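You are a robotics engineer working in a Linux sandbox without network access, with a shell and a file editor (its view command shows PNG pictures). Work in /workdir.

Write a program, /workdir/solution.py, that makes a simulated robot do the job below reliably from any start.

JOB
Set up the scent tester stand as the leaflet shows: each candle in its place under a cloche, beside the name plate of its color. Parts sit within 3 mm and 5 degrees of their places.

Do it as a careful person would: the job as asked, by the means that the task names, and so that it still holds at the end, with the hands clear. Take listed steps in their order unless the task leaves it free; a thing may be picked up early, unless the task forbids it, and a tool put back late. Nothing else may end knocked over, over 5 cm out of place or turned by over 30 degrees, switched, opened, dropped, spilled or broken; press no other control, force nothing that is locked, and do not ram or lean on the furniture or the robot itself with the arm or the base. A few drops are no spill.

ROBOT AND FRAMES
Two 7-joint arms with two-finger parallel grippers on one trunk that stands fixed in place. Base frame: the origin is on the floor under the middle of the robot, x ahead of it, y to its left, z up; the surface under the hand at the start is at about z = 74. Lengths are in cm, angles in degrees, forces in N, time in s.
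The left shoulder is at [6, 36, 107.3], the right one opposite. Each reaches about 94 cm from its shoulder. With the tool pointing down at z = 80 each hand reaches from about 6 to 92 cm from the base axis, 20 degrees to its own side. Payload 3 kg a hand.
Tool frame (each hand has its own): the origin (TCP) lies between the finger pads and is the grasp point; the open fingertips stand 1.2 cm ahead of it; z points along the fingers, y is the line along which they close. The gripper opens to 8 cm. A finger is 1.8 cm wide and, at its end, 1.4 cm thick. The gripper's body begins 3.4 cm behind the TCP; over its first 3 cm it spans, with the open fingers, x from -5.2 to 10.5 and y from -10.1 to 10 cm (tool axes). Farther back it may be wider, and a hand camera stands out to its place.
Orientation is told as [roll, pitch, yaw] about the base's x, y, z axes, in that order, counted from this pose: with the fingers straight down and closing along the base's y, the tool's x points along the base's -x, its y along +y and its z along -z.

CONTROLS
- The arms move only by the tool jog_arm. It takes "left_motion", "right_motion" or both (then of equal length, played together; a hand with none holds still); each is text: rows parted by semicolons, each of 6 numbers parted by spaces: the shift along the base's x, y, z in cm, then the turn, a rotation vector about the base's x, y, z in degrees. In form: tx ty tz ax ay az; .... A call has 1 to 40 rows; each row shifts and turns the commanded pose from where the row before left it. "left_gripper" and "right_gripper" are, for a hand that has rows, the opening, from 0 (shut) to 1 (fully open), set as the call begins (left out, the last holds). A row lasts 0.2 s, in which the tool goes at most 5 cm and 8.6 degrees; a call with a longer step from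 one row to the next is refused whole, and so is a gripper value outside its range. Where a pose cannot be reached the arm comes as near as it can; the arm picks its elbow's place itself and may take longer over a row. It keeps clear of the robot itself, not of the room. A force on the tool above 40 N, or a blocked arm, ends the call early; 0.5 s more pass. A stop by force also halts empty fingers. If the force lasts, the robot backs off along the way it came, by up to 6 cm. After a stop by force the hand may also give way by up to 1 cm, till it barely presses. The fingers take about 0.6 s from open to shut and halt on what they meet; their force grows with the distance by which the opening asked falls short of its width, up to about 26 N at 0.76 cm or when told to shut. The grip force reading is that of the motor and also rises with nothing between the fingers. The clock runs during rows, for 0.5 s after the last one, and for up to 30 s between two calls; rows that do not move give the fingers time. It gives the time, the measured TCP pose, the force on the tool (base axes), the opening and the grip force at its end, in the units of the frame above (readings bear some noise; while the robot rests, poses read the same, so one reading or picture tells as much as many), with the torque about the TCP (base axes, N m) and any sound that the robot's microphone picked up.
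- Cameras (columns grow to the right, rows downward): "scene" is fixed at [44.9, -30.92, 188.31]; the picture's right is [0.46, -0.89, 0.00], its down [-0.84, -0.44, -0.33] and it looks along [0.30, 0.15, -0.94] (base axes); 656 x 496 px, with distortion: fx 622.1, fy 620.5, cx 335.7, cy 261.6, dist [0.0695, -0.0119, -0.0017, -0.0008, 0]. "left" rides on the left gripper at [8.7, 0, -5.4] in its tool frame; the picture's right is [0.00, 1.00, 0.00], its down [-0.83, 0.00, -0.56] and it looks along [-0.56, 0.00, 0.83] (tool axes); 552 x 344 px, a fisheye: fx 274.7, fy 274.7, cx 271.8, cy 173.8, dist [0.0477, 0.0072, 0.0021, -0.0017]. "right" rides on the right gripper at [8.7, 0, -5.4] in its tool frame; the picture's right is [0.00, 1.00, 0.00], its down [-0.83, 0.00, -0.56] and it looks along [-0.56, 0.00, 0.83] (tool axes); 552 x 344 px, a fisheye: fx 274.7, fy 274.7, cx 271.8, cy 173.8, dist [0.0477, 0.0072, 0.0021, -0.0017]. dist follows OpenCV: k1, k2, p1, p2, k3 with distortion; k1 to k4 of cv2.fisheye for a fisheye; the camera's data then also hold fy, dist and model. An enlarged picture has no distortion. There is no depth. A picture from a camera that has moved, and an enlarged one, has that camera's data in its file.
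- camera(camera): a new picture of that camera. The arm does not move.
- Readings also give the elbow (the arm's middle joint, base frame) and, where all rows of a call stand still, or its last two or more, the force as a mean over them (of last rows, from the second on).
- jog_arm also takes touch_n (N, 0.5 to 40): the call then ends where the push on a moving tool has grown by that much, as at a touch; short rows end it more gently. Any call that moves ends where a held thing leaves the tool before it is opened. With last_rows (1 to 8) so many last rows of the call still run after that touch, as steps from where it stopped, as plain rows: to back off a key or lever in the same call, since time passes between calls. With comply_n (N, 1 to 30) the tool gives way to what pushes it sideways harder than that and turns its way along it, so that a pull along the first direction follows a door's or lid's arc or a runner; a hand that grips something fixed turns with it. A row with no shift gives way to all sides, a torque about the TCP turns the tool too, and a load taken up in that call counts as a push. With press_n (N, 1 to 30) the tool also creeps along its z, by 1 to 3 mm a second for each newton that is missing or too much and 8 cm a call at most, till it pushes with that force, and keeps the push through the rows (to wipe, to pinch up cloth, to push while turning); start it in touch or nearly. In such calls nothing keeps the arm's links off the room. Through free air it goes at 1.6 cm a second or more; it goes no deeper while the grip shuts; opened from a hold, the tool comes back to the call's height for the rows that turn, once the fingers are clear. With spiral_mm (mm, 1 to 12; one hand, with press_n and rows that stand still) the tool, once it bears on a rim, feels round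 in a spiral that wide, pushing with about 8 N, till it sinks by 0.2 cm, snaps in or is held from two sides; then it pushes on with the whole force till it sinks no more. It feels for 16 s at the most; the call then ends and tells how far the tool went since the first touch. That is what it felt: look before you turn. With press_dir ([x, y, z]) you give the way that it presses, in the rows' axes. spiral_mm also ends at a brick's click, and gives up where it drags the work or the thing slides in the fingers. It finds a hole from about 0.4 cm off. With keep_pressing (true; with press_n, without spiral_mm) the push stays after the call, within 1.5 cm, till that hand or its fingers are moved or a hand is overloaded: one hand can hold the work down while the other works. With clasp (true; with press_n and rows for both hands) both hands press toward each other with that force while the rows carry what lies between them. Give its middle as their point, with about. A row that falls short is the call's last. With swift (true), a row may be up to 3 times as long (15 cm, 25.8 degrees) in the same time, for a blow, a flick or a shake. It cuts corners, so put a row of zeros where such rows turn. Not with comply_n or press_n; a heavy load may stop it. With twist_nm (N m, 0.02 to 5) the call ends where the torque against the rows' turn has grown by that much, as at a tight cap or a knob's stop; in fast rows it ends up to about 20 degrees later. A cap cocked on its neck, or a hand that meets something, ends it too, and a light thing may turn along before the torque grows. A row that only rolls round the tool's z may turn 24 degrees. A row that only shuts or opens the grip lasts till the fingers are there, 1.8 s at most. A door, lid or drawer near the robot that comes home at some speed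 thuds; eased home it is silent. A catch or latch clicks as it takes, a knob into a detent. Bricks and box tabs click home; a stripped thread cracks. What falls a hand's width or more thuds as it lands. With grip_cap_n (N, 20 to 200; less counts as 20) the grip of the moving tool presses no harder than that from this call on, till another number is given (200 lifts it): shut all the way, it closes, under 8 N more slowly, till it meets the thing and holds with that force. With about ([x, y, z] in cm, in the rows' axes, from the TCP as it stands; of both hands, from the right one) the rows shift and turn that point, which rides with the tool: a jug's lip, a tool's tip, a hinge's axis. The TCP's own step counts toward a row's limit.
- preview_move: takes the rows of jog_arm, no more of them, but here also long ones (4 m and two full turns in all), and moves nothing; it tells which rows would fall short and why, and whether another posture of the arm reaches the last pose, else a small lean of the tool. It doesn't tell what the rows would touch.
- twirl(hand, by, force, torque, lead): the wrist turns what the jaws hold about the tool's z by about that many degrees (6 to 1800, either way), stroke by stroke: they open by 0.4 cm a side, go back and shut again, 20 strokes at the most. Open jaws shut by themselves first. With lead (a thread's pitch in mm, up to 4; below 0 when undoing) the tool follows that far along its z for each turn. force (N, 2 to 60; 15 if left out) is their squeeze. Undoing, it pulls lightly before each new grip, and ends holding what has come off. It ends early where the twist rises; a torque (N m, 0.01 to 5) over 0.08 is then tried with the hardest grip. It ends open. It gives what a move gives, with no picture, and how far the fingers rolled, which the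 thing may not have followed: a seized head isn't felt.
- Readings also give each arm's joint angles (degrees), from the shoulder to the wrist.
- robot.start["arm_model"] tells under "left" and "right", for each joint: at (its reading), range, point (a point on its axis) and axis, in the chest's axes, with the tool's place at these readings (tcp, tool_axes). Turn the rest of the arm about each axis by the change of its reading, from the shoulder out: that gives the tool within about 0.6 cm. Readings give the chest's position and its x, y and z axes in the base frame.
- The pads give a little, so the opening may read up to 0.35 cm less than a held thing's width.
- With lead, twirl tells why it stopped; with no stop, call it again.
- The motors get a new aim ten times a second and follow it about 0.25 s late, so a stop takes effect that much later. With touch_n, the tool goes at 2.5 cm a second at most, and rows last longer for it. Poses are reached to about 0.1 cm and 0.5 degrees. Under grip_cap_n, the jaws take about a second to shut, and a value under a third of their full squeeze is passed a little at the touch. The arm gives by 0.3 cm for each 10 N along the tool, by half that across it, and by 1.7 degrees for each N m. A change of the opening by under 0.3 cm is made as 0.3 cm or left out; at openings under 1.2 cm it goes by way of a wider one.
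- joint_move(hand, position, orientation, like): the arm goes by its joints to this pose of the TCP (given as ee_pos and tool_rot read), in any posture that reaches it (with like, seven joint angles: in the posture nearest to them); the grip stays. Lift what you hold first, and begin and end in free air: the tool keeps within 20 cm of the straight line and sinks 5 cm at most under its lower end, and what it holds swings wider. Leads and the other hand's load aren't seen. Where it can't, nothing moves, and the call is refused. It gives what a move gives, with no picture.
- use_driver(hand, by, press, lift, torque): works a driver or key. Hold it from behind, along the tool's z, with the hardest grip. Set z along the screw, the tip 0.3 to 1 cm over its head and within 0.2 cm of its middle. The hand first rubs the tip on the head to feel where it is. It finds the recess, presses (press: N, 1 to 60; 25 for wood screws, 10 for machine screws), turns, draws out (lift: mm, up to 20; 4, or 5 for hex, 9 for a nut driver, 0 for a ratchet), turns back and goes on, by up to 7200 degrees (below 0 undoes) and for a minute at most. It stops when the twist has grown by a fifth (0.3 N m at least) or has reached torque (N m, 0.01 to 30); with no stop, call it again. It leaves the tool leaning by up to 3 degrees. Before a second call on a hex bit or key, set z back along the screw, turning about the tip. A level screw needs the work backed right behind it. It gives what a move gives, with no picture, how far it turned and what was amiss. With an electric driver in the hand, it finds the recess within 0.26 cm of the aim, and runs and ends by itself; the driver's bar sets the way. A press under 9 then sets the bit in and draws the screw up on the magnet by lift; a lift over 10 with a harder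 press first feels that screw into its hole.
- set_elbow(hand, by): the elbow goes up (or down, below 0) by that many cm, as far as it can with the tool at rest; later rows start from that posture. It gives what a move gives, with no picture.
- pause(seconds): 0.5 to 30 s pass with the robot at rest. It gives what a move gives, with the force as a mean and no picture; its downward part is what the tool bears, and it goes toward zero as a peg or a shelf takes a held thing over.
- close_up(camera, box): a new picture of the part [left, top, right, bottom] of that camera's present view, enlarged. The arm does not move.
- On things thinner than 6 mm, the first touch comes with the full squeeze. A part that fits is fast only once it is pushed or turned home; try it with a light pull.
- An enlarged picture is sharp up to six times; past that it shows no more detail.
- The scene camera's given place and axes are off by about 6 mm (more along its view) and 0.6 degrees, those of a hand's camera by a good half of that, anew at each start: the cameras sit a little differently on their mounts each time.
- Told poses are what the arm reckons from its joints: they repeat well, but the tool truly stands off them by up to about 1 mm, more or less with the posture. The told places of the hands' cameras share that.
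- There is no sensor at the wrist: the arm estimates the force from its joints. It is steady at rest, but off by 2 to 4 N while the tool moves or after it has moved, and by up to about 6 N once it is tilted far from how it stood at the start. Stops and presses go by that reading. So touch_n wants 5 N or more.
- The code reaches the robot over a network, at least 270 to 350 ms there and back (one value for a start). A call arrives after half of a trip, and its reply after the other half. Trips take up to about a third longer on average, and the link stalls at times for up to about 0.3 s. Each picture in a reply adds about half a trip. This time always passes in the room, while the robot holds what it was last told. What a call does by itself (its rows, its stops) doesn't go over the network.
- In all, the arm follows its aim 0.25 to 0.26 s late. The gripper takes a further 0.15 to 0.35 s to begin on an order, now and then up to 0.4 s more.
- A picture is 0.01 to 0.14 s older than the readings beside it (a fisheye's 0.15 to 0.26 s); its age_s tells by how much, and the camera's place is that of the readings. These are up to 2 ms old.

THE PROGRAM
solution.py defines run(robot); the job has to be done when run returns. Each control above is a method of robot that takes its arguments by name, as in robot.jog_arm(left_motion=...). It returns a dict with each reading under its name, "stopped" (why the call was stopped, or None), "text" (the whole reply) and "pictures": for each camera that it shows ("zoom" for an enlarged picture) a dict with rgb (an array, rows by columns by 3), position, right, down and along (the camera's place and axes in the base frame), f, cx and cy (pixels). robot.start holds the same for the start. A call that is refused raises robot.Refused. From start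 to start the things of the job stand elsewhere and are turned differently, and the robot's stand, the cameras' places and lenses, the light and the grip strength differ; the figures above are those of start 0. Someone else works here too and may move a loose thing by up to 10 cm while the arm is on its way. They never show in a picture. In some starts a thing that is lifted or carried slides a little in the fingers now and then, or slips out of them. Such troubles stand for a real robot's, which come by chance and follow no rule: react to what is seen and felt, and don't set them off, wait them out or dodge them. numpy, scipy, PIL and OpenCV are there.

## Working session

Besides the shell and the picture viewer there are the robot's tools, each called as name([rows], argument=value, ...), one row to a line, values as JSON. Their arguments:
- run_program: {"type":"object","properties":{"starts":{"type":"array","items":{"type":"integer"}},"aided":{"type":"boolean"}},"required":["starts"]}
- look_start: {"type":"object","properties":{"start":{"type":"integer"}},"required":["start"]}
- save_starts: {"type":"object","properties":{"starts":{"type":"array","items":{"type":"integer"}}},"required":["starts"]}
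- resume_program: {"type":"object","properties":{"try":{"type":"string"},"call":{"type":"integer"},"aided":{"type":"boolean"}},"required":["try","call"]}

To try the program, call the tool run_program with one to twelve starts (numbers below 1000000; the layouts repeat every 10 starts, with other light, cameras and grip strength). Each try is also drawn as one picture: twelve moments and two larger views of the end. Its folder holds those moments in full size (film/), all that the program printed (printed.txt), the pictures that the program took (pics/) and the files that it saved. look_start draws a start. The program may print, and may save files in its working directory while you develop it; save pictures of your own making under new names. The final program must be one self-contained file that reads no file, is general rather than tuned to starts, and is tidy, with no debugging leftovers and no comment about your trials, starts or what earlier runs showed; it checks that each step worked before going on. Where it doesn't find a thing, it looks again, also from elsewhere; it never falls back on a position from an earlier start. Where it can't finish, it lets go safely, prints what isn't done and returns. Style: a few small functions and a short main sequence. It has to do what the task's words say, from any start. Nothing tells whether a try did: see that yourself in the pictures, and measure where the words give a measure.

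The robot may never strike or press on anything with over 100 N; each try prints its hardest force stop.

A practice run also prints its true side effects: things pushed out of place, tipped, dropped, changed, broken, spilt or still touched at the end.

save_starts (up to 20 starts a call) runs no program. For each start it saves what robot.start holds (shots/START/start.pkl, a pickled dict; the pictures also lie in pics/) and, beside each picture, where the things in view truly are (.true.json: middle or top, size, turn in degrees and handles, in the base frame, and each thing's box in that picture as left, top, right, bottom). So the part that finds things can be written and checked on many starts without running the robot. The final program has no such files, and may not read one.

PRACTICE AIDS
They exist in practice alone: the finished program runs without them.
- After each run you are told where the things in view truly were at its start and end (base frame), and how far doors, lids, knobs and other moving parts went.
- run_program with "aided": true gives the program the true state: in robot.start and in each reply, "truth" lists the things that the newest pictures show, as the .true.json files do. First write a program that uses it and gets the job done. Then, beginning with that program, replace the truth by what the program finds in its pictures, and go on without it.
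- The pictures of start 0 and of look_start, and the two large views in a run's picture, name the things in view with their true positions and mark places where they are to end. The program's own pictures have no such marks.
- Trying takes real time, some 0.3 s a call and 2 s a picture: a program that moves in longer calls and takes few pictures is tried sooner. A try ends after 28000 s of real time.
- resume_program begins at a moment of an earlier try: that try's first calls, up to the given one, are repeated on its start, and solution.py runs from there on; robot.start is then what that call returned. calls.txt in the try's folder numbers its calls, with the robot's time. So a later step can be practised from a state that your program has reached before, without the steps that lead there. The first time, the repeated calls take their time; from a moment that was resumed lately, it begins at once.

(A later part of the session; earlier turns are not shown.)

run_program(starts=[6])

```text
start 6: the program ran to its end; ended at 8 s after 13 calls; force stops 0; side effects: none; picture: runs/003_start6/film.png
truly, at the start (base frame, cm): walnut stand base middle [74.7, -9.0, 74.8], turned -90.0 degrees; stepped side middle [75.4, -44.3, 83.5], turned -90.0 degrees; stepped side middle [75.4, -50.7, 83.5], turned -90.0 degrees; tester tier middle [81.1, 28.5, 74.6], turned -2.0 degrees; tester tier middle [82.2, 44.6, 74.6], turned 153.0 degrees; header board middle [90.9, -9.0, 76.9], turned -90.0 degrees; purple tester candle middle [70.7, 17.4, 75.2], turned 72.0 degrees; glass cloche middle [59.1, -23.8, 77.2], turned -102.0 degrees; purple name plate middle [79.3, 10.5, 76.6], turned -90.0 degrees; green tester candle middle [61.3, 19.2, 75.2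], turned -44.0 degrees; glass cloche middle [67.0, -35.4, 77.2], turned -83.0 degrees; green name plate middle [84.5, 10.5, 76.6], turned -90.0 degrees; yellow tester candle middle [65.4, 9.0, 75.2], turned 177.0 degrees; glass cloche middle [78.2, -27.5, 77.2], turned 176.0 degrees; yellow name plate middle [79.3, 17.1, 76.6], turned -90.0 degrees; pink tester candle middle [59.4, 1.1, 75.2], turned 32.0 degrees
truly, at the end (base frame, cm): walnut stand base middle [74.7, -9.0, 74.8], turned -90.0 degrees; stepped side middle [75.4, -44.3, 83.5], turned -90.0 degrees; stepped side middle [75.4, -50.7, 83.5], turned -90.0 degrees; tester tier middle [81.1, 28.5, 74.6], turned -2.0 degrees; tester tier middle [82.2, 44.6, 74.6], turned 153.0 degrees; header board middle [90.9, -9.0, 76.9], turned -90.0 degrees; purple tester candle middle [70.7, 17.4, 75.2], turned 72.0 degrees; glass cloche middle [59.1, -23.8, 77.2], turned -102.0 degrees; purple name plate middle [79.3, 10.5, 76.6], turned -90.0 degrees; green tester candle middle [61.3, 19.2, 75.2], turned -44.0 degrees; glass cloche middle [67.0, -35.4, 77.2], turned -83.0 degrees; green name plate middle [84.5, 10.5, 76.6], turned -90.0 degrees; yellow tester candle middle [65.4, 9.0, 75.2], turned 177.0 degrees; glass cloche middle [78.2, -27.5, 77.2], turned 176.0 degrees; yellow name plate middle [79.3, 17.1, 76.6], turned -90.0 degrees; pink tester candle middle [59.4, 1.1, 75.2], turned 32.0 degrees
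2.88 times; it has an f, cx and cy of its own
{'position': array([ 43.59,   1.76, 193.43]), 'right': array([-0.0656, -0.9978,  0.    ]), 'down': array([-0.9694,  0.0637, -0.237 ]), 'along': array([ 0.2365, -0.0155, -0.9715]), 'f': 1537.3, 'cx': 528.6, 'cy': 717.3, 'age_s': 0.026, 'rgb': (502, 656, 3)}
{'position': array([ 43.59,   1.76, 193.43]), 'right': array([-0.0656, -0.9978,  0.    ]), 'down': array([-0.9694,  0.0637, -0.237 ]), 'along': array([ 0.2365, -0.0155, -0.9715]), 'f': 3516.3, 'cx': 430.9, 'cy': 1032.4, 'age_s': 0.044, 'rgb': (502, 656, 3)}
4.42 times; it has an f, cx and cy of its own
{'position': array([ 54.13,  21.36, 109.17]), 'right': array([-1.e-03,  1.e+00,  4.e-04]), 'down': array([8.277e-01, 6.000e-04, 5.612e-01]), 'along': array([ 0.5612,  0.0009, -0.8277]), 'f': 1215.5, 'cx': 876.6, 'cy': 398.7, 'age_s': 0.254, 'rgb': (552, 552, 3)}
taken
dict_keys(['stopped', 'text', 'taken', 'pictures'])
t: 7.4
left_ee_pos: [62.88, 21.38, 104.73]
left_tool_rot: [0.0, 0.1, 0.0]
left_contact_force: [0.5, -1.6, -0.4]
left_wrist_torque: [0.27, 0.0, -0.02]
left_finger_gap: 8.0
left_gripper_force: 0.1
left_joint angles: [9.8, 7.9, 4.8, 112.0, -0.7, 60.1, 15.0]
left_elbow: [18.18, 33.21, 137.5]
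right_ee_pos: [51.11, -17.68, 106.07]
right_tool_rot: [-0.1, 0.1, -0.1]
right_contact_force: [0.4, -0.1, 0.1]
right_wrist_torque: [0.02, 0.03, 0.02]
right_finger_gap: 8.0
right_gripper_force: 0.0
right_joint angles: [16.3, -9.7, 5.6, 131.1, 1.0, 58.6, 21.4]
right_elbow: [8.52, -34.4, 139.8]
left joints allow a turn about the tool's z of: [220.0, -100.0]
chest position: [0.03, 0.01, 107.32]
chest axes: [[1.0, 0.0, -0.0001], [0.0, 1.0, 0.0], [0.0001, 0.0, 1.0]]
dict_keys(['stopped', 'text', 't', 'left_ee_pos', 'left_tool_rot', 'left_contact_force', 'left_wrist_torque', 'left_finger_gap', 'left_gripper_force', 'left_joint angles', 'left_elbow', 'right_ee_pos', 'right_tool_rot', 'right_contact_force', 'right_wrist_torque', 'right_finger_gap', 'right_gripper_force', 'right_joint angles', 'right_elbow', "left joints allow a turn about the tool's z of", 'chest position', 'chest axes', 'pictures']) dict_keys([])
['Refused', 'start']
```

```bash
cd /workdir; ls runs/003_start6 runs/003_start6/pics; cat runs/003_start6/calls.txt; python3 -c "
import cv2,numpy as np,glob
f=sorted(glob.glob('runs/003_start6/pics/*zoom*.png'));print(f)
ims=[cv2.imread(x) for x in f]
cv2.imwrite('tmp/a.png',np.vstack([np.hstack([ims[1],ims[7]]),np.hstack([ims[2],ims[8]])]))
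cv2.imwrite('tmp/b.png',np.vstack([np.hstack([ims[0],ims[5]]),np.hstack([ims[3],ims[9]])]))
"
```

```text
runs/003_start6:
calls.txt
film
film.png
pics
printed.txt
solution.py

runs/003_start6/pics:
000_left.json
000_left.png
000_right.json
000_right.png
000_scene.json
000_scene.png
001_zoom.json
001_zoom.png
002_zoom.json
002_zoom.png
003_zoom.json
003_zoom.png
004_zoom.json
004_zoom.png
005_zoom.json
005_zoom.png
006_zoom.json
006_zoom.png
007_zoom.json
007_zoom.png
008_zoom.json
008_zoom.png
009_zoom.json
009_zoom.png
010_zoom.json
010_zoom.png
012_zoom.json
012_zoom.png
013_left.json
013_left.png
1 0.2 s close_up
2 0.8 s close_up
3 1.3 s close_up
4 1.9 s close_up
5 2.4 s close_up
6 2.9 s close_up
7 3.4 s close_up
8 4.0 s close_up
9 4.5 s close_up
10 5.2 s close_up
11 5.7 s close_up
12 6.2 s camera
13 7.4 s jog_arm
['runs/003_start6/pics/001_zoom.png', 'runs/003_start6/pics/002_zoom.png', 'runs/003_start6/pics/003_zoom.png', 'runs/003_start6/pics/004_zoom.png', 'runs/003_start6/pics/005_zoom.png', 'runs/003_start6/pics/006_zoom.png', 'runs/003_start6/pics/007_zoom.png', 'runs/003_start6/pics/008_zoom.png', 'runs/003_start6/pics/009_zoom.png', 'runs/003_start6/pics/010_zoom.png', 'runs/003_start6/pics/012_zoom.png']
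```

View /workdir/tmp/a.png

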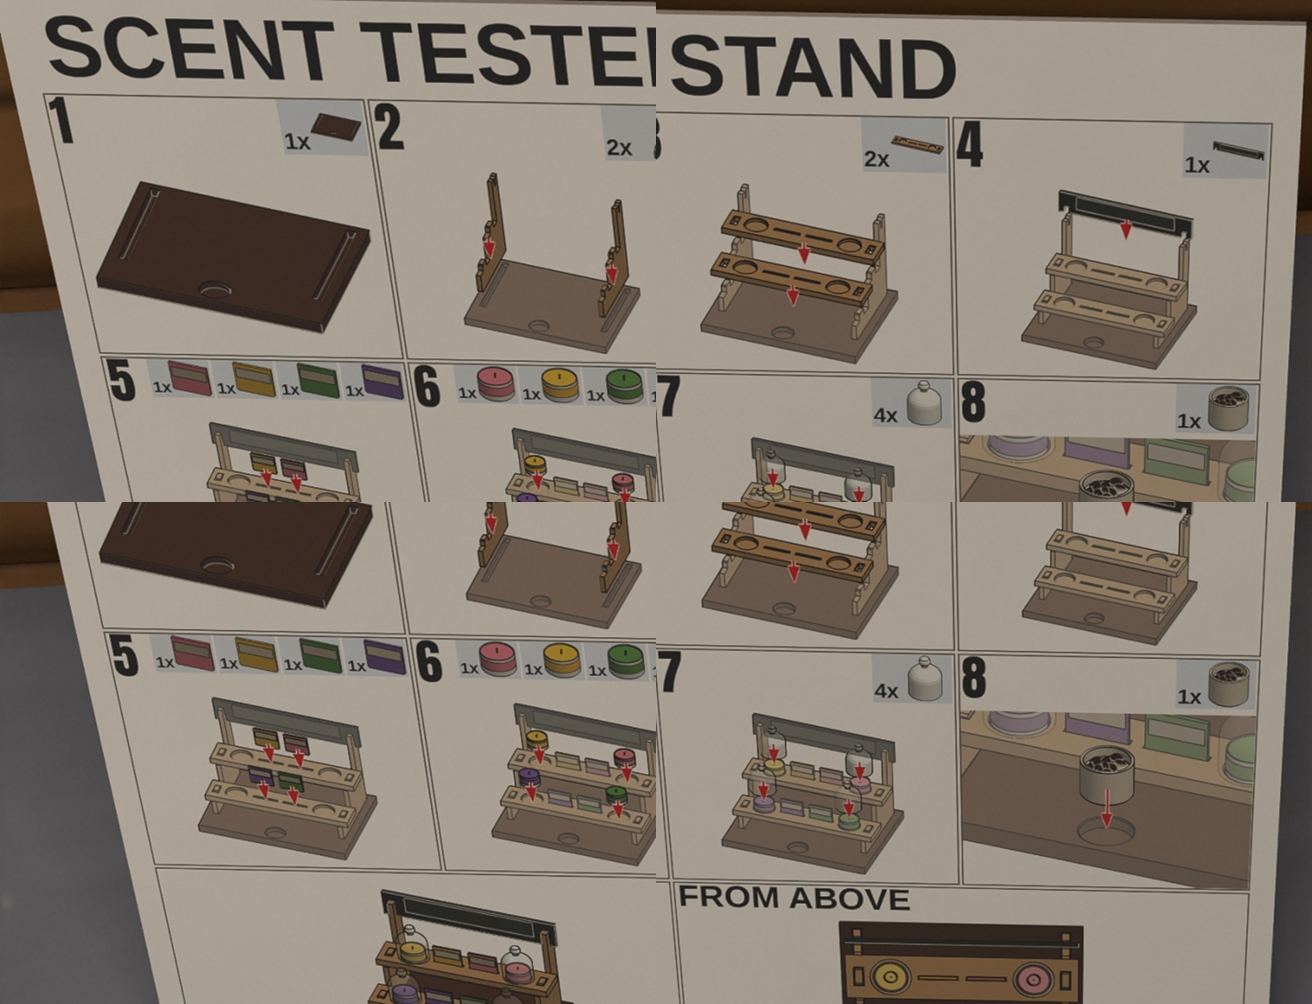

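View /workdir/tmp/b.png

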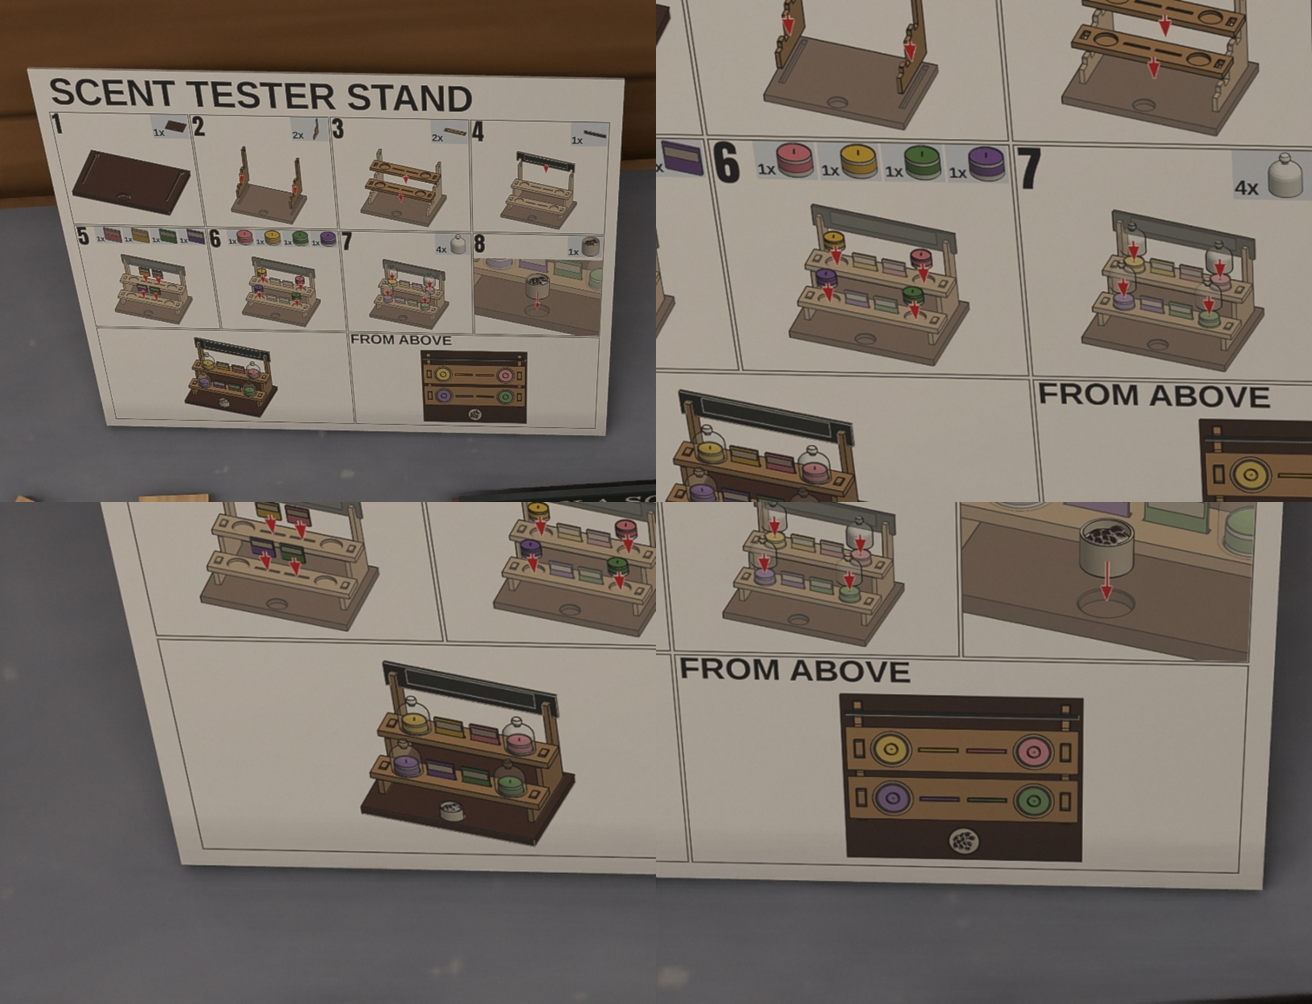

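```bash
cd /workdir; cat > solution.py <<'EOF'
import numpy as np, cv2
def proj(p, P):
    P=np.atleast_2d(P)-p['position']
    c=np.stack([P@p['right'],P@p['down'],P@p['along']],1)
    K=np.array([[p['f'],0,p['cx']],[0,p.get('fy',p['f']),p['cy']],[0,0,1]])
    return cv2.projectPoints(c,np.zeros(3),np.zeros(3),K,np.array(p['dist'],float))[0][:,0]
def zoom(robot,p,P,r):
    P=np.array(P,float)
    u=proj(p,P)[0]; s=r*p['f']/np.linalg.norm(P-p['position'])
    b=[int(max(0,u[0]-s*1.3)),int(max(0,u[1]-s)),int(min(655,u[0]+s*1.3)),int(min(495,u[1]+s))]
    return robot.close_up(camera='scene',box=b)
def run(robot):
    p=robot.start['pictures']['scene']
    T={}
    for t in robot.start['truth']: T.setdefault(t['name'],[]).append(t)
    print({k:len(v) for k,v in T.items()})
    y=T['header board'][0]['centre'][1]
    zoom(robot,p,[104,y+10,85],22)
    zoom(robot,p,[82,y+23,76],8)
    zoom(robot,p,[75,y-38.5,82],14)
EOF
```

```text
(no output)
```

run_program(starts=[0,1,2,3,4,5,7,8,9], aided=true)

```text
start 0: the program ran to its end; ended at 1 s after 3 calls; force stops 0; side effects: none; picture: runs/004_start0/film.png
truly, at the start (base frame, cm): walnut stand base middle [71.8, -13.9, 74.8], turned -93.0 degrees; stepped side middle [75.4, -49.3, 83.5], turned -90.0 degrees; stepped side middle [75.4, -55.7, 83.5], turned -90.0 degrees; tester tier middle [78.2, 20.3, 74.6], turned -4.0 degrees; tester tier middle [82.9, 33.9, 74.6], turned 175.0 degrees; header board middle [90.9, -14.0, 76.9], turned -90.0 degrees; purple tester candle middle [75.0, 8.9, 75.2], turned -95.0 degrees; glass cloche middle [62.0, -33.4, 77.2], turned -96.0 degrees; purple name plate middle [79.3, 5.5, 76.6], turned -90.0 degrees; green tester candle middle [61.3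, 12.1, 75.2], turned -40.0 degrees; glass cloche middle [58.4, -42.0, 77.2], turned -83.0 degrees; green name plate middle [84.5, 5.5, 76.6], turned -90.0 degrees; yellow tester candle middle [66.7, 4.9, 75.2], turned 14.0 degrees; glass cloche middle [80.8, -37.5, 77.2], turned -81.0 degrees; yellow name plate middle [79.3, 12.1, 76.6], turned -90.0 degrees; pink tester candle middle [60.7, 4.4, 75.2], turned 89.0 degrees
truly, at the end (base frame, cm): walnut stand base middle [71.8, -13.9, 74.8], turned -93.0 degrees; stepped side middle [75.4, -49.3, 83.5], turned -90.0 degrees; stepped side middle [75.4, -55.7, 83.5], turned -90.0 degrees; tester tier middle [78.2, 20.3, 74.6], turned -4.0 degrees; tester tier middle [82.9, 33.9, 74.6], turned 175.0 degrees; header board middle [90.9, -14.0, 76.9], turned -90.0 degrees; purple tester candle middle [75.0, 8.9, 75.2], turned -95.0 degrees; glass cloche middle [62.0, -33.4, 77.2], turned -96.0 degrees; purple name plate middle [79.3, 5.5, 76.6], turned -90.0 degrees; green tester candle middle [61.3, 12.1, 75.2], turned -40.0 degrees; glass cloche middle [58.4, -42.0, 77.2], turned -83.0 degrees; green name plate middle [84.5, 5.5, 76.6], turned -90.0 degrees; yellow tester candle middle [66.7, 4.9, 75.2], turned 14.0 degrees; glass cloche middle [80.8, -37.5, 77.2], turned -81.0 degrees; yellow name plate middle [79.3, 12.1, 76.6], turned -90.0 degrees; pink tester candle middle [60.7, 4.4, 75.2], turned 89.0 degrees
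{'walnut stand base': 1, 'stepped side': 2, 'tester tier': 2, 'header board': 1, 'purple tester candle': 1, 'glass cloche': 3, 'purple name plate': 1, 'green tester candle': 1, 'green name plate': 1, 'yellow tester candle': 1, 'yellow name plate': 1, 'pink tester candle': 1}

start 1: the program ran to its end; ended at 1 s after 3 calls; force stops 0; side effects: none; picture: runs/004_start1/film.png
truly, at the start (base frame, cm): walnut stand base middle [75.7, -10.0, 74.8], turned -89.0 degrees; stepped side middle [75.4, -44.3, 83.5], turned -90.0 degrees; stepped side middle [75.4, -50.7, 83.5], turned -90.0 degrees; tester tier middle [72.4, 25.2, 74.6], turned 2.0 degrees; tester tier middle [81.9, 43.3, 74.6], turned 32.0 degrees; header board middle [90.9, -9.0, 76.9], turned -90.0 degrees; purple tester candle middle [74.9, 17.1, 75.2], turned -79.0 degrees; glass cloche middle [59.2, -27.6, 77.2], turned 176.0 degrees; purple name plate middle [79.3, 10.5, 76.6], turned -90.0 degrees; green tester candle middle [69.0, 17.4, 75.2], turned -178.0 degrees; glass cloche middle [62.8, -35.5, 77.2], turned -49.0 degrees; green name plate middle [84.5, 10.5, 76.6], turned -90.0 degrees; yellow tester candle middle [71.1, 8.6, 75.2], turned -44.0 degrees; glass cloche middle [85.9, -30.6, 77.2], turned -108.0 degrees; yellow name plate middle [79.3, 17.1, 76.6], turned -90.0 degrees; pink tester candle middle [60.1, 7.6, 75.2], turned 98.0 degrees
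truly, at the end (base frame, cm): walnut stand base middle [75.7, -10.0, 74.8], turned -89.0 degrees; stepped side middle [75.4, -44.3, 83.5], turned -90.0 degrees; stepped side middle [75.4, -50.7, 83.5], turned -90.0 degrees; tester tier middle [72.4, 25.2, 74.6], turned 2.0 degrees; tester tier middle [81.9, 43.3, 74.6], turned 32.0 degrees; header board middle [90.9, -9.0, 76.9], turned -90.0 degrees; purple tester candle middle [74.9, 17.1, 75.2], turned -79.0 degrees; glass cloche middle [59.2, -27.6, 77.2], turned 176.0 degrees; purple name plate middle [79.3, 10.5, 76.6], turned -90.0 degrees; green tester candle middle [69.0, 17.4, 75.2], turned -178.0 degrees; glass cloche middle [62.8, -35.5, 77.2], turned -49.0 degrees; green name plate middle [84.5, 10.5, 76.6], turned -90.0 degrees; yellow tester candle middle [71.1, 8.6, 75.2], turned -44.0 degrees; glass cloche middle [85.9, -30.6, 77.2], turned -108.0 degrees; yellow name plate middle [79.3, 17.1, 76.6], turned -90.0 degrees; pink tester candle middle [60.1, 7.6, 75.2], turned 98.0 degrees
{'walnut stand base': 1, 'stepped side': 2, 'tester tier': 2, 'header board': 1, 'purple tester candle': 1, 'glass cloche': 3, 'purple name plate': 1, 'green tester candle': 1, 'green name plate': 1, 'yellow tester candle': 1, 'yellow name plate': 1, 'pink tester candle': 1}

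start 2: the program ran to its end; ended at 2 s after 3 calls; force stops 0; side effects: none; picture: runs/004_start2/film.png
truly, at the start (base frame, cm): walnut stand base middle [75.5, -9.4, 74.8], turned -85.0 degrees; stepped side middle [75.4, -44.3, 83.5], turned -90.0 degrees; stepped side middle [75.4, -50.7, 83.5], turned -90.0 degrees; tester tier middle [76.5, 25.4, 74.6], turned 3.0 degrees; tester tier middle [75.3, 40.9, 74.6], turned 29.0 degrees; header board middle [90.9, -9.0, 76.9], turned -90.0 degrees; purple tester candle middle [73.4, 15.4, 75.2], turned -103.0 degrees; glass cloche middle [59.0, -25.2, 77.2], turned 2.0 degrees; purple name plate middle [79.3, 10.5, 76.6], turned -90.0 degrees; green tester candle middle [62.7, 14.9, 75.2], turned -103.0 degrees; glass cloche middle [61.7, -37.4, 77.2], turned 156.0 degrees; green name plate middle [84.5, 10.5, 76.6], turned -90.0 degrees; yellow tester candle middle [72.1, 9.4, 75.2], turned 7.0 degrees; glass cloche middle [86.5, -28.9, 77.2], turned -87.0 degrees; yellow name plate middle [79.3, 17.1, 76.6], turned -90.0 degrees; pink tester candle middle [56.5, 7.8, 75.2], turned 91.0 degrees
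truly, at the end (base frame, cm): walnut stand base middle [75.5, -9.4, 74.8], turned -85.0 degrees; stepped side middle [75.4, -44.3, 83.5], turned -90.0 degrees; stepped side middle [75.4, -50.7, 83.5], turned -90.0 degrees; tester tier middle [76.5, 25.4, 74.6], turned 3.0 degrees; tester tier middle [75.3, 40.9, 74.6], turned 29.0 degrees; header board middle [90.9, -9.0, 76.9], turned -90.0 degrees; purple tester candle middle [73.4, 15.4, 75.2], turned -103.0 degrees; glass cloche middle [59.0, -25.2, 77.2], turned 2.0 degrees; purple name plate middle [79.3, 10.5, 76.6], turned -90.0 degrees; green tester candle middle [62.7, 14.9, 75.2], turned -103.0 degrees; glass cloche middle [61.7, -37.4, 77.2], turned 156.0 degrees; green name plate middle [84.5, 10.5, 76.6], turned -90.0 degrees; yellow tester candle middle [72.1, 9.4, 75.2], turned 7.0 degrees; glass cloche middle [86.5, -28.9, 77.2], turned -87.0 degrees; yellow name plate middle [79.3, 17.1, 76.6], turned -90.0 degrees; pink tester candle middle [56.5, 7.8, 75.2], turned 91.0 degrees
{'walnut stand base': 1, 'stepped side': 2, 'tester tier': 2, 'header board': 1, 'purple tester candle': 1, 'glass cloche': 3, 'purple name plate': 1, 'green tester candle': 1, 'green name plate': 1, 'yellow tester candle': 1, 'yellow name plate': 1, 'pink tester candle': 1}

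start 3: the program ran to its end; ended at 1 s after 3 calls; force stops 0; side effects: none; picture: runs/004_start3/film.png
truly, at the start (base frame, cm): walnut stand base middle [72.8, -15.5, 74.8], turned -90.0 degrees; stepped side middle [75.4, -49.3, 83.5], turned -90.0 degrees; stepped side middle [75.4, -55.7, 83.5], turned -90.0 degrees; tester tier middle [77.4, 21.6, 74.6], turned 1.0 degrees; tester tier middle [78.0, 37.5, 74.6], turned 9.0 degrees; header board middle [90.9, -14.0, 76.9], turned -90.0 degrees; purple tester candle middle [74.3, 11.8, 75.2], turned -135.0 degrees; glass cloche middle [66.1, -34.3, 77.2], turned 90.0 degrees; purple name plate middle [79.3, 5.5, 76.6], turned -90.0 degrees; green tester candle middle [60.8, 9.0, 75.2], turned -2.0 degrees; glass cloche middle [61.5, -45.0, 77.2], turned 96.0 degrees; green name plate middle [84.5, 5.5, 76.6], turned -90.0 degrees; yellow tester candle middle [71.2, 2.6, 75.2], turned -112.0 degrees; glass cloche middle [83.1, -35.6, 77.2], turned -99.0 degrees; yellow name plate middle [79.3, 12.1, 76.6], turned -90.0 degrees; pink tester candle middle [60.4, 2.3, 75.2], turned 175.0 degrees
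truly, at the end (base frame, cm): walnut stand base middle [72.8, -15.5, 74.8], turned -90.0 degrees; stepped side middle [75.4, -49.3, 83.5], turned -90.0 degrees; stepped side middle [75.4, -55.7, 83.5], turned -90.0 degrees; tester tier middle [77.4, 21.6, 74.6], turned 1.0 degrees; tester tier middle [78.0, 37.5, 74.6], turned 9.0 degrees; header board middle [90.9, -14.0, 76.9], turned -90.0 degrees; purple tester candle middle [74.3, 11.8, 75.2], turned -135.0 degrees; glass cloche middle [66.1, -34.3, 77.2], turned 90.0 degrees; purple name plate middle [79.3, 5.5, 76.6], turned -90.0 degrees; green tester candle middle [60.8, 9.0, 75.2], turned -2.0 degrees; glass cloche middle [61.5, -45.0, 77.2], turned 96.0 degrees; green name plate middle [84.5, 5.5, 76.6], turned -90.0 degrees; yellow tester candle middle [71.2, 2.6, 75.2], turned -112.0 degrees; glass cloche middle [83.1, -35.6, 77.2], turned -99.0 degrees; yellow name plate middle [79.3, 12.1, 76.6], turned -90.0 degrees; pink tester candle middle [60.4, 2.3, 75.2], turned 175.0 degrees
{'walnut stand base': 1, 'stepped side': 2, 'tester tier': 2, 'header board': 1, 'purple tester candle': 1, 'glass cloche': 3, 'purple name plate': 1, 'green tester candle': 1, 'green name plate': 1, 'yellow tester candle': 1, 'yellow name plate': 1, 'pink tester candle': 1}

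start 4: the program ran to its end; ended at 2 s after 3 calls; force stops 0; side effects: none; picture: runs/004_start4/film.png
truly, at the start (base frame, cm): walnut stand base middle [74.7, -14.0, 74.8], turned -90.0 degrees; stepped side middle [75.4, -49.3, 83.5], turned -90.0 degrees; stepped side middle [75.4, -55.7, 83.5], turned -90.0 degrees; tester tier middle [76.3, 22.3, 74.6], turned 4.0 degrees; tester tier middle [70.9, 32.8, 74.6], turned -3.0 degrees; header board middle [90.9, -14.0, 76.9], turned -90.0 degrees; purple tester candle middle [71.9, 13.1, 75.2], turned -96.0 degrees; glass cloche middle [64.1, -35.6, 77.2], turned -95.0 degrees; purple name plate middle [79.3, 5.5, 76.6], turned -90.0 degrees; green tester candle middle [62.5, 12.3, 75.2], turned -55.0 degrees; glass cloche middle [62.6, -43.3, 77.2], turned -19.0 degrees; green name plate middle [84.5, 5.5, 76.6], turned -90.0 degrees; yellow tester candle middle [69.4, 4.6, 75.2], turned -74.0 degrees; glass cloche middle [74.3, -33.3, 77.2], turned -88.0 degrees; yellow name plate middle [79.3, 12.1, 76.6], turned -90.0 degrees; pink tester candle middle [60.9, 4.6, 75.2], turned -161.0 degrees
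truly, at the end (base frame, cm): walnut stand base middle [74.7, -14.0, 74.8], turned -90.0 degrees; stepped side middle [75.4, -49.3, 83.5], turned -90.0 degrees; stepped side middle [75.4, -55.7, 83.5], turned -90.0 degrees; tester tier middle [76.3, 22.3, 74.6], turned 4.0 degrees; tester tier middle [70.9, 32.8, 74.6], turned -3.0 degrees; header board middle [90.9, -14.0, 76.9], turned -90.0 degrees; purple tester candle middle [71.9, 13.1, 75.2], turned -96.0 degrees; glass cloche middle [64.1, -35.6, 77.2], turned -95.0 degrees; purple name plate middle [79.3, 5.5, 76.6], turned -90.0 degrees; green tester candle middle [62.5, 12.3, 75.2], turned -55.0 degrees; glass cloche middle [62.6, -43.3, 77.2], turned -19.0 degrees; green name plate middle [84.5, 5.5, 76.6], turned -90.0 degrees; yellow tester candle middle [69.4, 4.6, 75.2], turned -74.0 degrees; glass cloche middle [74.3, -33.3, 77.2], turned -88.0 degrees; yellow name plate middle [79.3, 12.1, 76.6], turned -90.0 degrees; pink tester candle middle [60.9, 4.6, 75.2], turned -161.0 degrees
{'walnut stand base': 1, 'stepped side': 2, 'tester tier': 2, 'header board': 1, 'purple tester candle': 1, 'glass cloche': 3, 'purple name plate': 1, 'green tester candle': 1, 'green name plate': 1, 'yellow tester candle': 1, 'yellow name plate': 1, 'pink tester candle': 1}

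start 5: the program ran to its end; ended at 1 s after 3 calls; force stops 0; side effects: none; picture: runs/004_start5/film.png
truly, at the start (base frame, cm): walnut stand base middle [74.7, -9.0, 74.8], turned -90.0 degrees; stepped side middle [75.4, -44.3, 83.5], turned -90.0 degrees; stepped side middle [75.4, -50.7, 83.5], turned -90.0 degrees; tester tier middle [76.9, 25.6, 74.6], turned 4.0 degrees; tester tier middle [73.1, 40.1, 74.6], turned -171.0 degrees; header board middle [90.9, -9.0, 76.9], turned -90.0 degrees; purple tester candle middle [72.3, 16.6, 75.2], turned -81.0 degrees; glass cloche middle [64.0, -28.8, 77.2], turned -178.0 degrees; purple name plate middle [79.3, 10.5, 76.6], turned -90.0 degrees; green tester candle middle [61.5, 17.3, 75.2], turned -78.0 degrees; glass cloche middle [61.0, -41.0, 77.2], turned 119.0 degrees; green name plate middle [84.5, 10.5, 76.6], turned -90.0 degrees; yellow tester candle middle [70.9, 8.6, 75.2], turned -88.0 degrees; glass cloche middle [73.1, -28.0, 77.2], turned 40.0 degrees; yellow name plate middle [79.3, 17.1, 76.6], turned -90.0 degrees; pink tester candle middle [62.9, 10.2, 75.2], turned -36.0 degrees
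truly, at the end (base frame, cm): walnut stand base middle [74.7, -9.0, 74.8], turned -90.0 degrees; stepped side middle [75.4, -44.3, 83.5], turned -90.0 degrees; stepped side middle [75.4, -50.7, 83.5], turned -90.0 degrees; tester tier middle [76.9, 25.6, 74.6], turned 4.0 degrees; tester tier middle [73.1, 40.1, 74.6], turned -171.0 degrees; header board middle [90.9, -9.0, 76.9], turned -90.0 degrees; purple tester candle middle [72.3, 16.6, 75.2], turned -81.0 degrees; glass cloche middle [64.0, -28.8, 77.2], turned -178.0 degrees; purple name plate middle [79.3, 10.5, 76.6], turned -90.0 degrees; green tester candle middle [61.5, 17.3, 75.2], turned -78.0 degrees; glass cloche middle [61.0, -41.0, 77.2], turned 119.0 degrees; green name plate middle [84.5, 10.5, 76.6], turned -90.0 degrees; yellow tester candle middle [70.9, 8.6, 75.2], turned -88.0 degrees; glass cloche middle [73.1, -28.0, 77.2], turned 40.0 degrees; yellow name plate middle [79.3, 17.1, 76.6], turned -90.0 degrees; pink tester candle middle [62.9, 10.2, 75.2], turned -36.0 degrees
{'walnut stand base': 1, 'stepped side': 2, 'tester tier': 2, 'header board': 1, 'purple tester candle': 1, 'glass cloche': 3, 'purple name plate': 1, 'green tester candle': 1, 'green name plate': 1, 'yellow tester candle': 1, 'yellow name plate': 1, 'pink tester candle': 1}

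start 7: the program ran to its end; ended at 2 s after 3 calls; force stops 0; side effects: none; picture: runs/004_start7/film.png
truly, at the start (base frame, cm): walnut stand base middle [74.7, -19.0, 74.8], turned -90.0 degrees; stepped side middle [75.4, -54.3, 83.5], turned -90.0 degrees; stepped side middle [75.4, -60.7, 83.5], turned -90.0 degrees; tester tier middle [74.4, 15.2, 74.6], turned 0.0 degrees; tester tier middle [74.6, 32.4, 74.6], turned -146.0 degrees; header board middle [90.9, -19.0, 76.9], turned -90.0 degrees; purple tester candle middle [64.8, 8.3, 75.2], turned -91.0 degrees; glass cloche middle [60.0, -38.5, 77.2], turned 99.0 degrees; purple name plate middle [79.3, 0.5, 76.6], turned -90.0 degrees; green tester candle middle [59.3, 6.4, 75.2], turned 176.0 degrees; glass cloche middle [59.9, -48.6, 77.2], turned -177.0 degrees; green name plate middle [84.5, 0.5, 76.6], turned -90.0 degrees; yellow tester candle middle [74.5, 3.7, 75.2], turned -107.0 degrees; glass cloche middle [81.7, -38.1, 77.2], turned -95.0 degrees; yellow name plate middle [79.3, 7.1, 76.6], turned -90.0 degrees; pink tester candle middle [62.2, -0.6, 75.2], turned -39.0 degrees
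truly, at the end (base frame, cm): walnut stand base middle [74.7, -19.0, 74.8], turned -90.0 degrees; stepped side middle [75.4, -54.3, 83.5], turned -90.0 degrees; stepped side middle [75.4, -60.7, 83.5], turned -90.0 degrees; tester tier middle [74.4, 15.2, 74.6], turned 0.0 degrees; tester tier middle [74.6, 32.4, 74.6], turned -146.0 degrees; header board middle [90.9, -19.0, 76.9], turned -90.0 degrees; purple tester candle middle [64.8, 8.3, 75.2], turned -91.0 degrees; glass cloche middle [60.0, -38.5, 77.2], turned 99.0 degrees; purple name plate middle [79.3, 0.5, 76.6], turned -90.0 degrees; green tester candle middle [59.3, 6.4, 75.2], turned 176.0 degrees; glass cloche middle [59.9, -48.6, 77.2], turned -177.0 degrees; green name plate middle [84.5, 0.5, 76.6], turned -90.0 degrees; yellow tester candle middle [74.5, 3.7, 75.2], turned -107.0 degrees; glass cloche middle [81.7, -38.1, 77.2], turned -95.0 degrees; yellow name plate middle [79.3, 7.1, 76.6], turned -90.0 degrees; pink tester candle middle [62.2, -0.6, 75.2], turned -39.0 degrees
{'walnut stand base': 1, 'stepped side': 2, 'tester tier': 2, 'header board': 1, 'purple tester candle': 1, 'glass cloche': 3, 'purple name plate': 1, 'green tester candle': 1, 'green name plate': 1, 'yellow tester candle': 1, 'yellow name plate': 1, 'pink tester candle': 1}

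start 8: the program ran to its end; ended at 1 s after 3 calls; force stops 0; side effects: none; picture: runs/004_start8/film.png
truly, at the start (base frame, cm): walnut stand base middle [70.2, -17.6, 74.8], turned 174.0 degrees; stepped side middle [75.4, -54.3, 83.5], turned -90.0 degrees; stepped side middle [75.4, -60.7, 83.5], turned -90.0 degrees; tester tier middle [74.7, 16.3, 74.6], turned 1.0 degrees; tester tier middle [83.4, 29.9, 74.6], turned -171.0 degrees; header board middle [90.9, -19.0, 76.9], turned -90.0 degrees; purple tester candle middle [73.0, 8.3, 75.2], turned -179.0 degrees; glass cloche middle [62.3, -39.9, 77.2], turned 6.0 degrees; purple name plate middle [79.3, 0.5, 76.6], turned -90.0 degrees; green tester candle middle [65.5, 3.2, 75.2], turned -115.0 degrees; glass cloche middle [61.4, -55.8, 77.2], turned 116.0 degrees; green name plate middle [84.5, 0.5, 76.6], turned -90.0 degrees; yellow tester candle middle [72.3, -0.2, 75.2], turned -95.0 degrees; glass cloche middle [81.5, -37.2, 77.2], turned -87.0 degrees; yellow name plate middle [79.3, 7.1, 76.6], turned -90.0 degrees; pink tester candle middle [59.0, 1.0, 75.2], turned -104.0 degrees
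truly, at the end (base frame, cm): walnut stand base middle [70.2, -17.6, 74.8], turned 174.0 degrees; stepped side middle [75.4, -54.3, 83.5], turned -90.0 degrees; stepped side middle [75.4, -60.7, 83.5], turned -90.0 degrees; tester tier middle [74.7, 16.3, 74.6], turned 1.0 degrees; tester tier middle [83.4, 29.9, 74.6], turned -171.0 degrees; header board middle [90.9, -19.0, 76.9], turned -90.0 degrees; purple tester candle middle [73.0, 8.3, 75.2], turned -179.0 degrees; glass cloche middle [62.3, -39.9, 77.2], turned 6.0 degrees; purple name plate middle [79.3, 0.5, 76.6], turned -90.0 degrees; green tester candle middle [65.5, 3.2, 75.2], turned -115.0 degrees; glass cloche middle [61.4, -55.8, 77.2], turned 116.0 degrees; green name plate middle [84.5, 0.5, 76.6], turned -90.0 degrees; yellow tester candle middle [72.3, -0.2, 75.2], turned -95.0 degrees; glass cloche middle [81.5, -37.2, 77.2], turned -87.0 degrees; yellow name plate middle [79.3, 7.1, 76.6], turned -90.0 degrees; pink tester candle middle [59.0, 1.0, 75.2], turned -104.0 degrees
{'walnut stand base': 1, 'stepped side': 2, 'tester tier': 2, 'header board': 1, 'purple tester candle': 1, 'glass cloche': 3, 'purple name plate': 1, 'green tester candle': 1, 'green name plate': 1, 'yellow tester candle': 1, 'yellow name plate': 1, 'pink tester candle': 1}

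start 9: the program ran to its end; ended at 2 s after 3 calls; force stops 0; side effects: none; picture: runs/004_start9/film.png
truly, at the start (base frame, cm): walnut stand base middle [75.6, -14.5, 74.8], turned -88.0 degrees; stepped side middle [75.4, -49.3, 83.5], turned -90.0 degrees; stepped side middle [75.4, -55.7, 83.5], turned -90.0 degrees; tester tier middle [74.4, 20.2, 74.6], turned 0.0 degrees; tester tier middle [73.4, 32.5, 74.6], turned -175.0 degrees; header board middle [90.9, -14.0, 76.9], turned -90.0 degrees; purple tester candle middle [66.8, 12.5, 75.2], turned -75.0 degrees; glass cloche middle [59.5, -30.0, 77.2], turned 178.0 degrees; purple name plate middle [79.3, 5.5, 76.6], turned -90.0 degrees; green tester candle middle [60.5, 13.0, 75.2], turned -163.0 degrees; glass cloche middle [61.6, -38.9, 77.2], turned 79.0 degrees; green name plate middle [84.5, 5.5, 76.6], turned -90.0 degrees; yellow tester candle middle [65.0, 6.2, 75.2], turned -101.0 degrees; glass cloche middle [75.1, -34.7, 77.2], turned -75.0 degrees; yellow name plate middle [79.3, 12.1, 76.6], turned -90.0 degrees; pink tester candle middle [71.3, 6.0, 75.2], turned -67.0 degrees
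truly, at the end (base frame, cm): walnut stand base middle [75.6, -14.5, 74.8], turned -88.0 degrees; stepped side middle [75.4, -49.3, 83.5], turned -90.0 degrees; stepped side middle [75.4, -55.7, 83.5], turned -90.0 degrees; tester tier middle [74.4, 20.2, 74.6], turned 0.0 degrees; tester tier middle [73.4, 32.5, 74.6], turned -175.0 degrees; header board middle [90.9, -14.0, 76.9], turned -90.0 degrees; purple tester candle middle [66.8, 12.5, 75.2], turned -75.0 degrees; glass cloche middle [59.5, -30.0, 77.2], turned 178.0 degrees; purple name plate middle [79.3, 5.5, 76.6], turned -90.0 degrees; green tester candle middle [60.5, 13.0, 75.2], turned -163.0 degrees; glass cloche middle [61.6, -38.9, 77.2], turned 79.0 degrees; green name plate middle [84.5, 5.5, 76.6], turned -90.0 degrees; yellow tester candle middle [65.0, 6.2, 75.2], turned -101.0 degrees; glass cloche middle [75.1, -34.7, 77.2], turned -75.0 degrees; yellow name plate middle [79.3, 12.1, 76.6], turned -90.0 degrees; pink tester candle middle [71.3, 6.0, 75.2], turned -67.0 degrees
{'walnut stand base': 1, 'stepped side': 2, 'tester tier': 2, 'header board': 1, 'purple tester candle': 1, 'glass cloche': 3, 'purple name plate': 1, 'green tester candle': 1, 'green name plate': 1, 'yellow tester candle': 1, 'yellow name plate': 1, 'pink tester candle': 1}
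```

```bash
cd /workdir; python3 -c "
import cv2,numpy as np,glob
S=[0,1,2,3,4,5,7,8,9]
ims=[cv2.resize(cv2.imread(f'runs/004_start{s}/pics/001_zoom.png'),(600,460)) for s in S]
cv2.imwrite('tmp/a.png',np.vstack([np.hstack(ims[3*i:3*i+3]) for i in range(3)]))
g=lambda s,k: cv2.resize(cv2.imread(f'runs/004_start{s}/pics/00{k}_zoom.png'),(656,502))
cv2.imwrite('tmp/b.png',np.vstack([np.hstack([g(4,2),g(4,3)]),np.hstack([g(1,2),g(8,3)])]))
"
```

```text
(no output)
```

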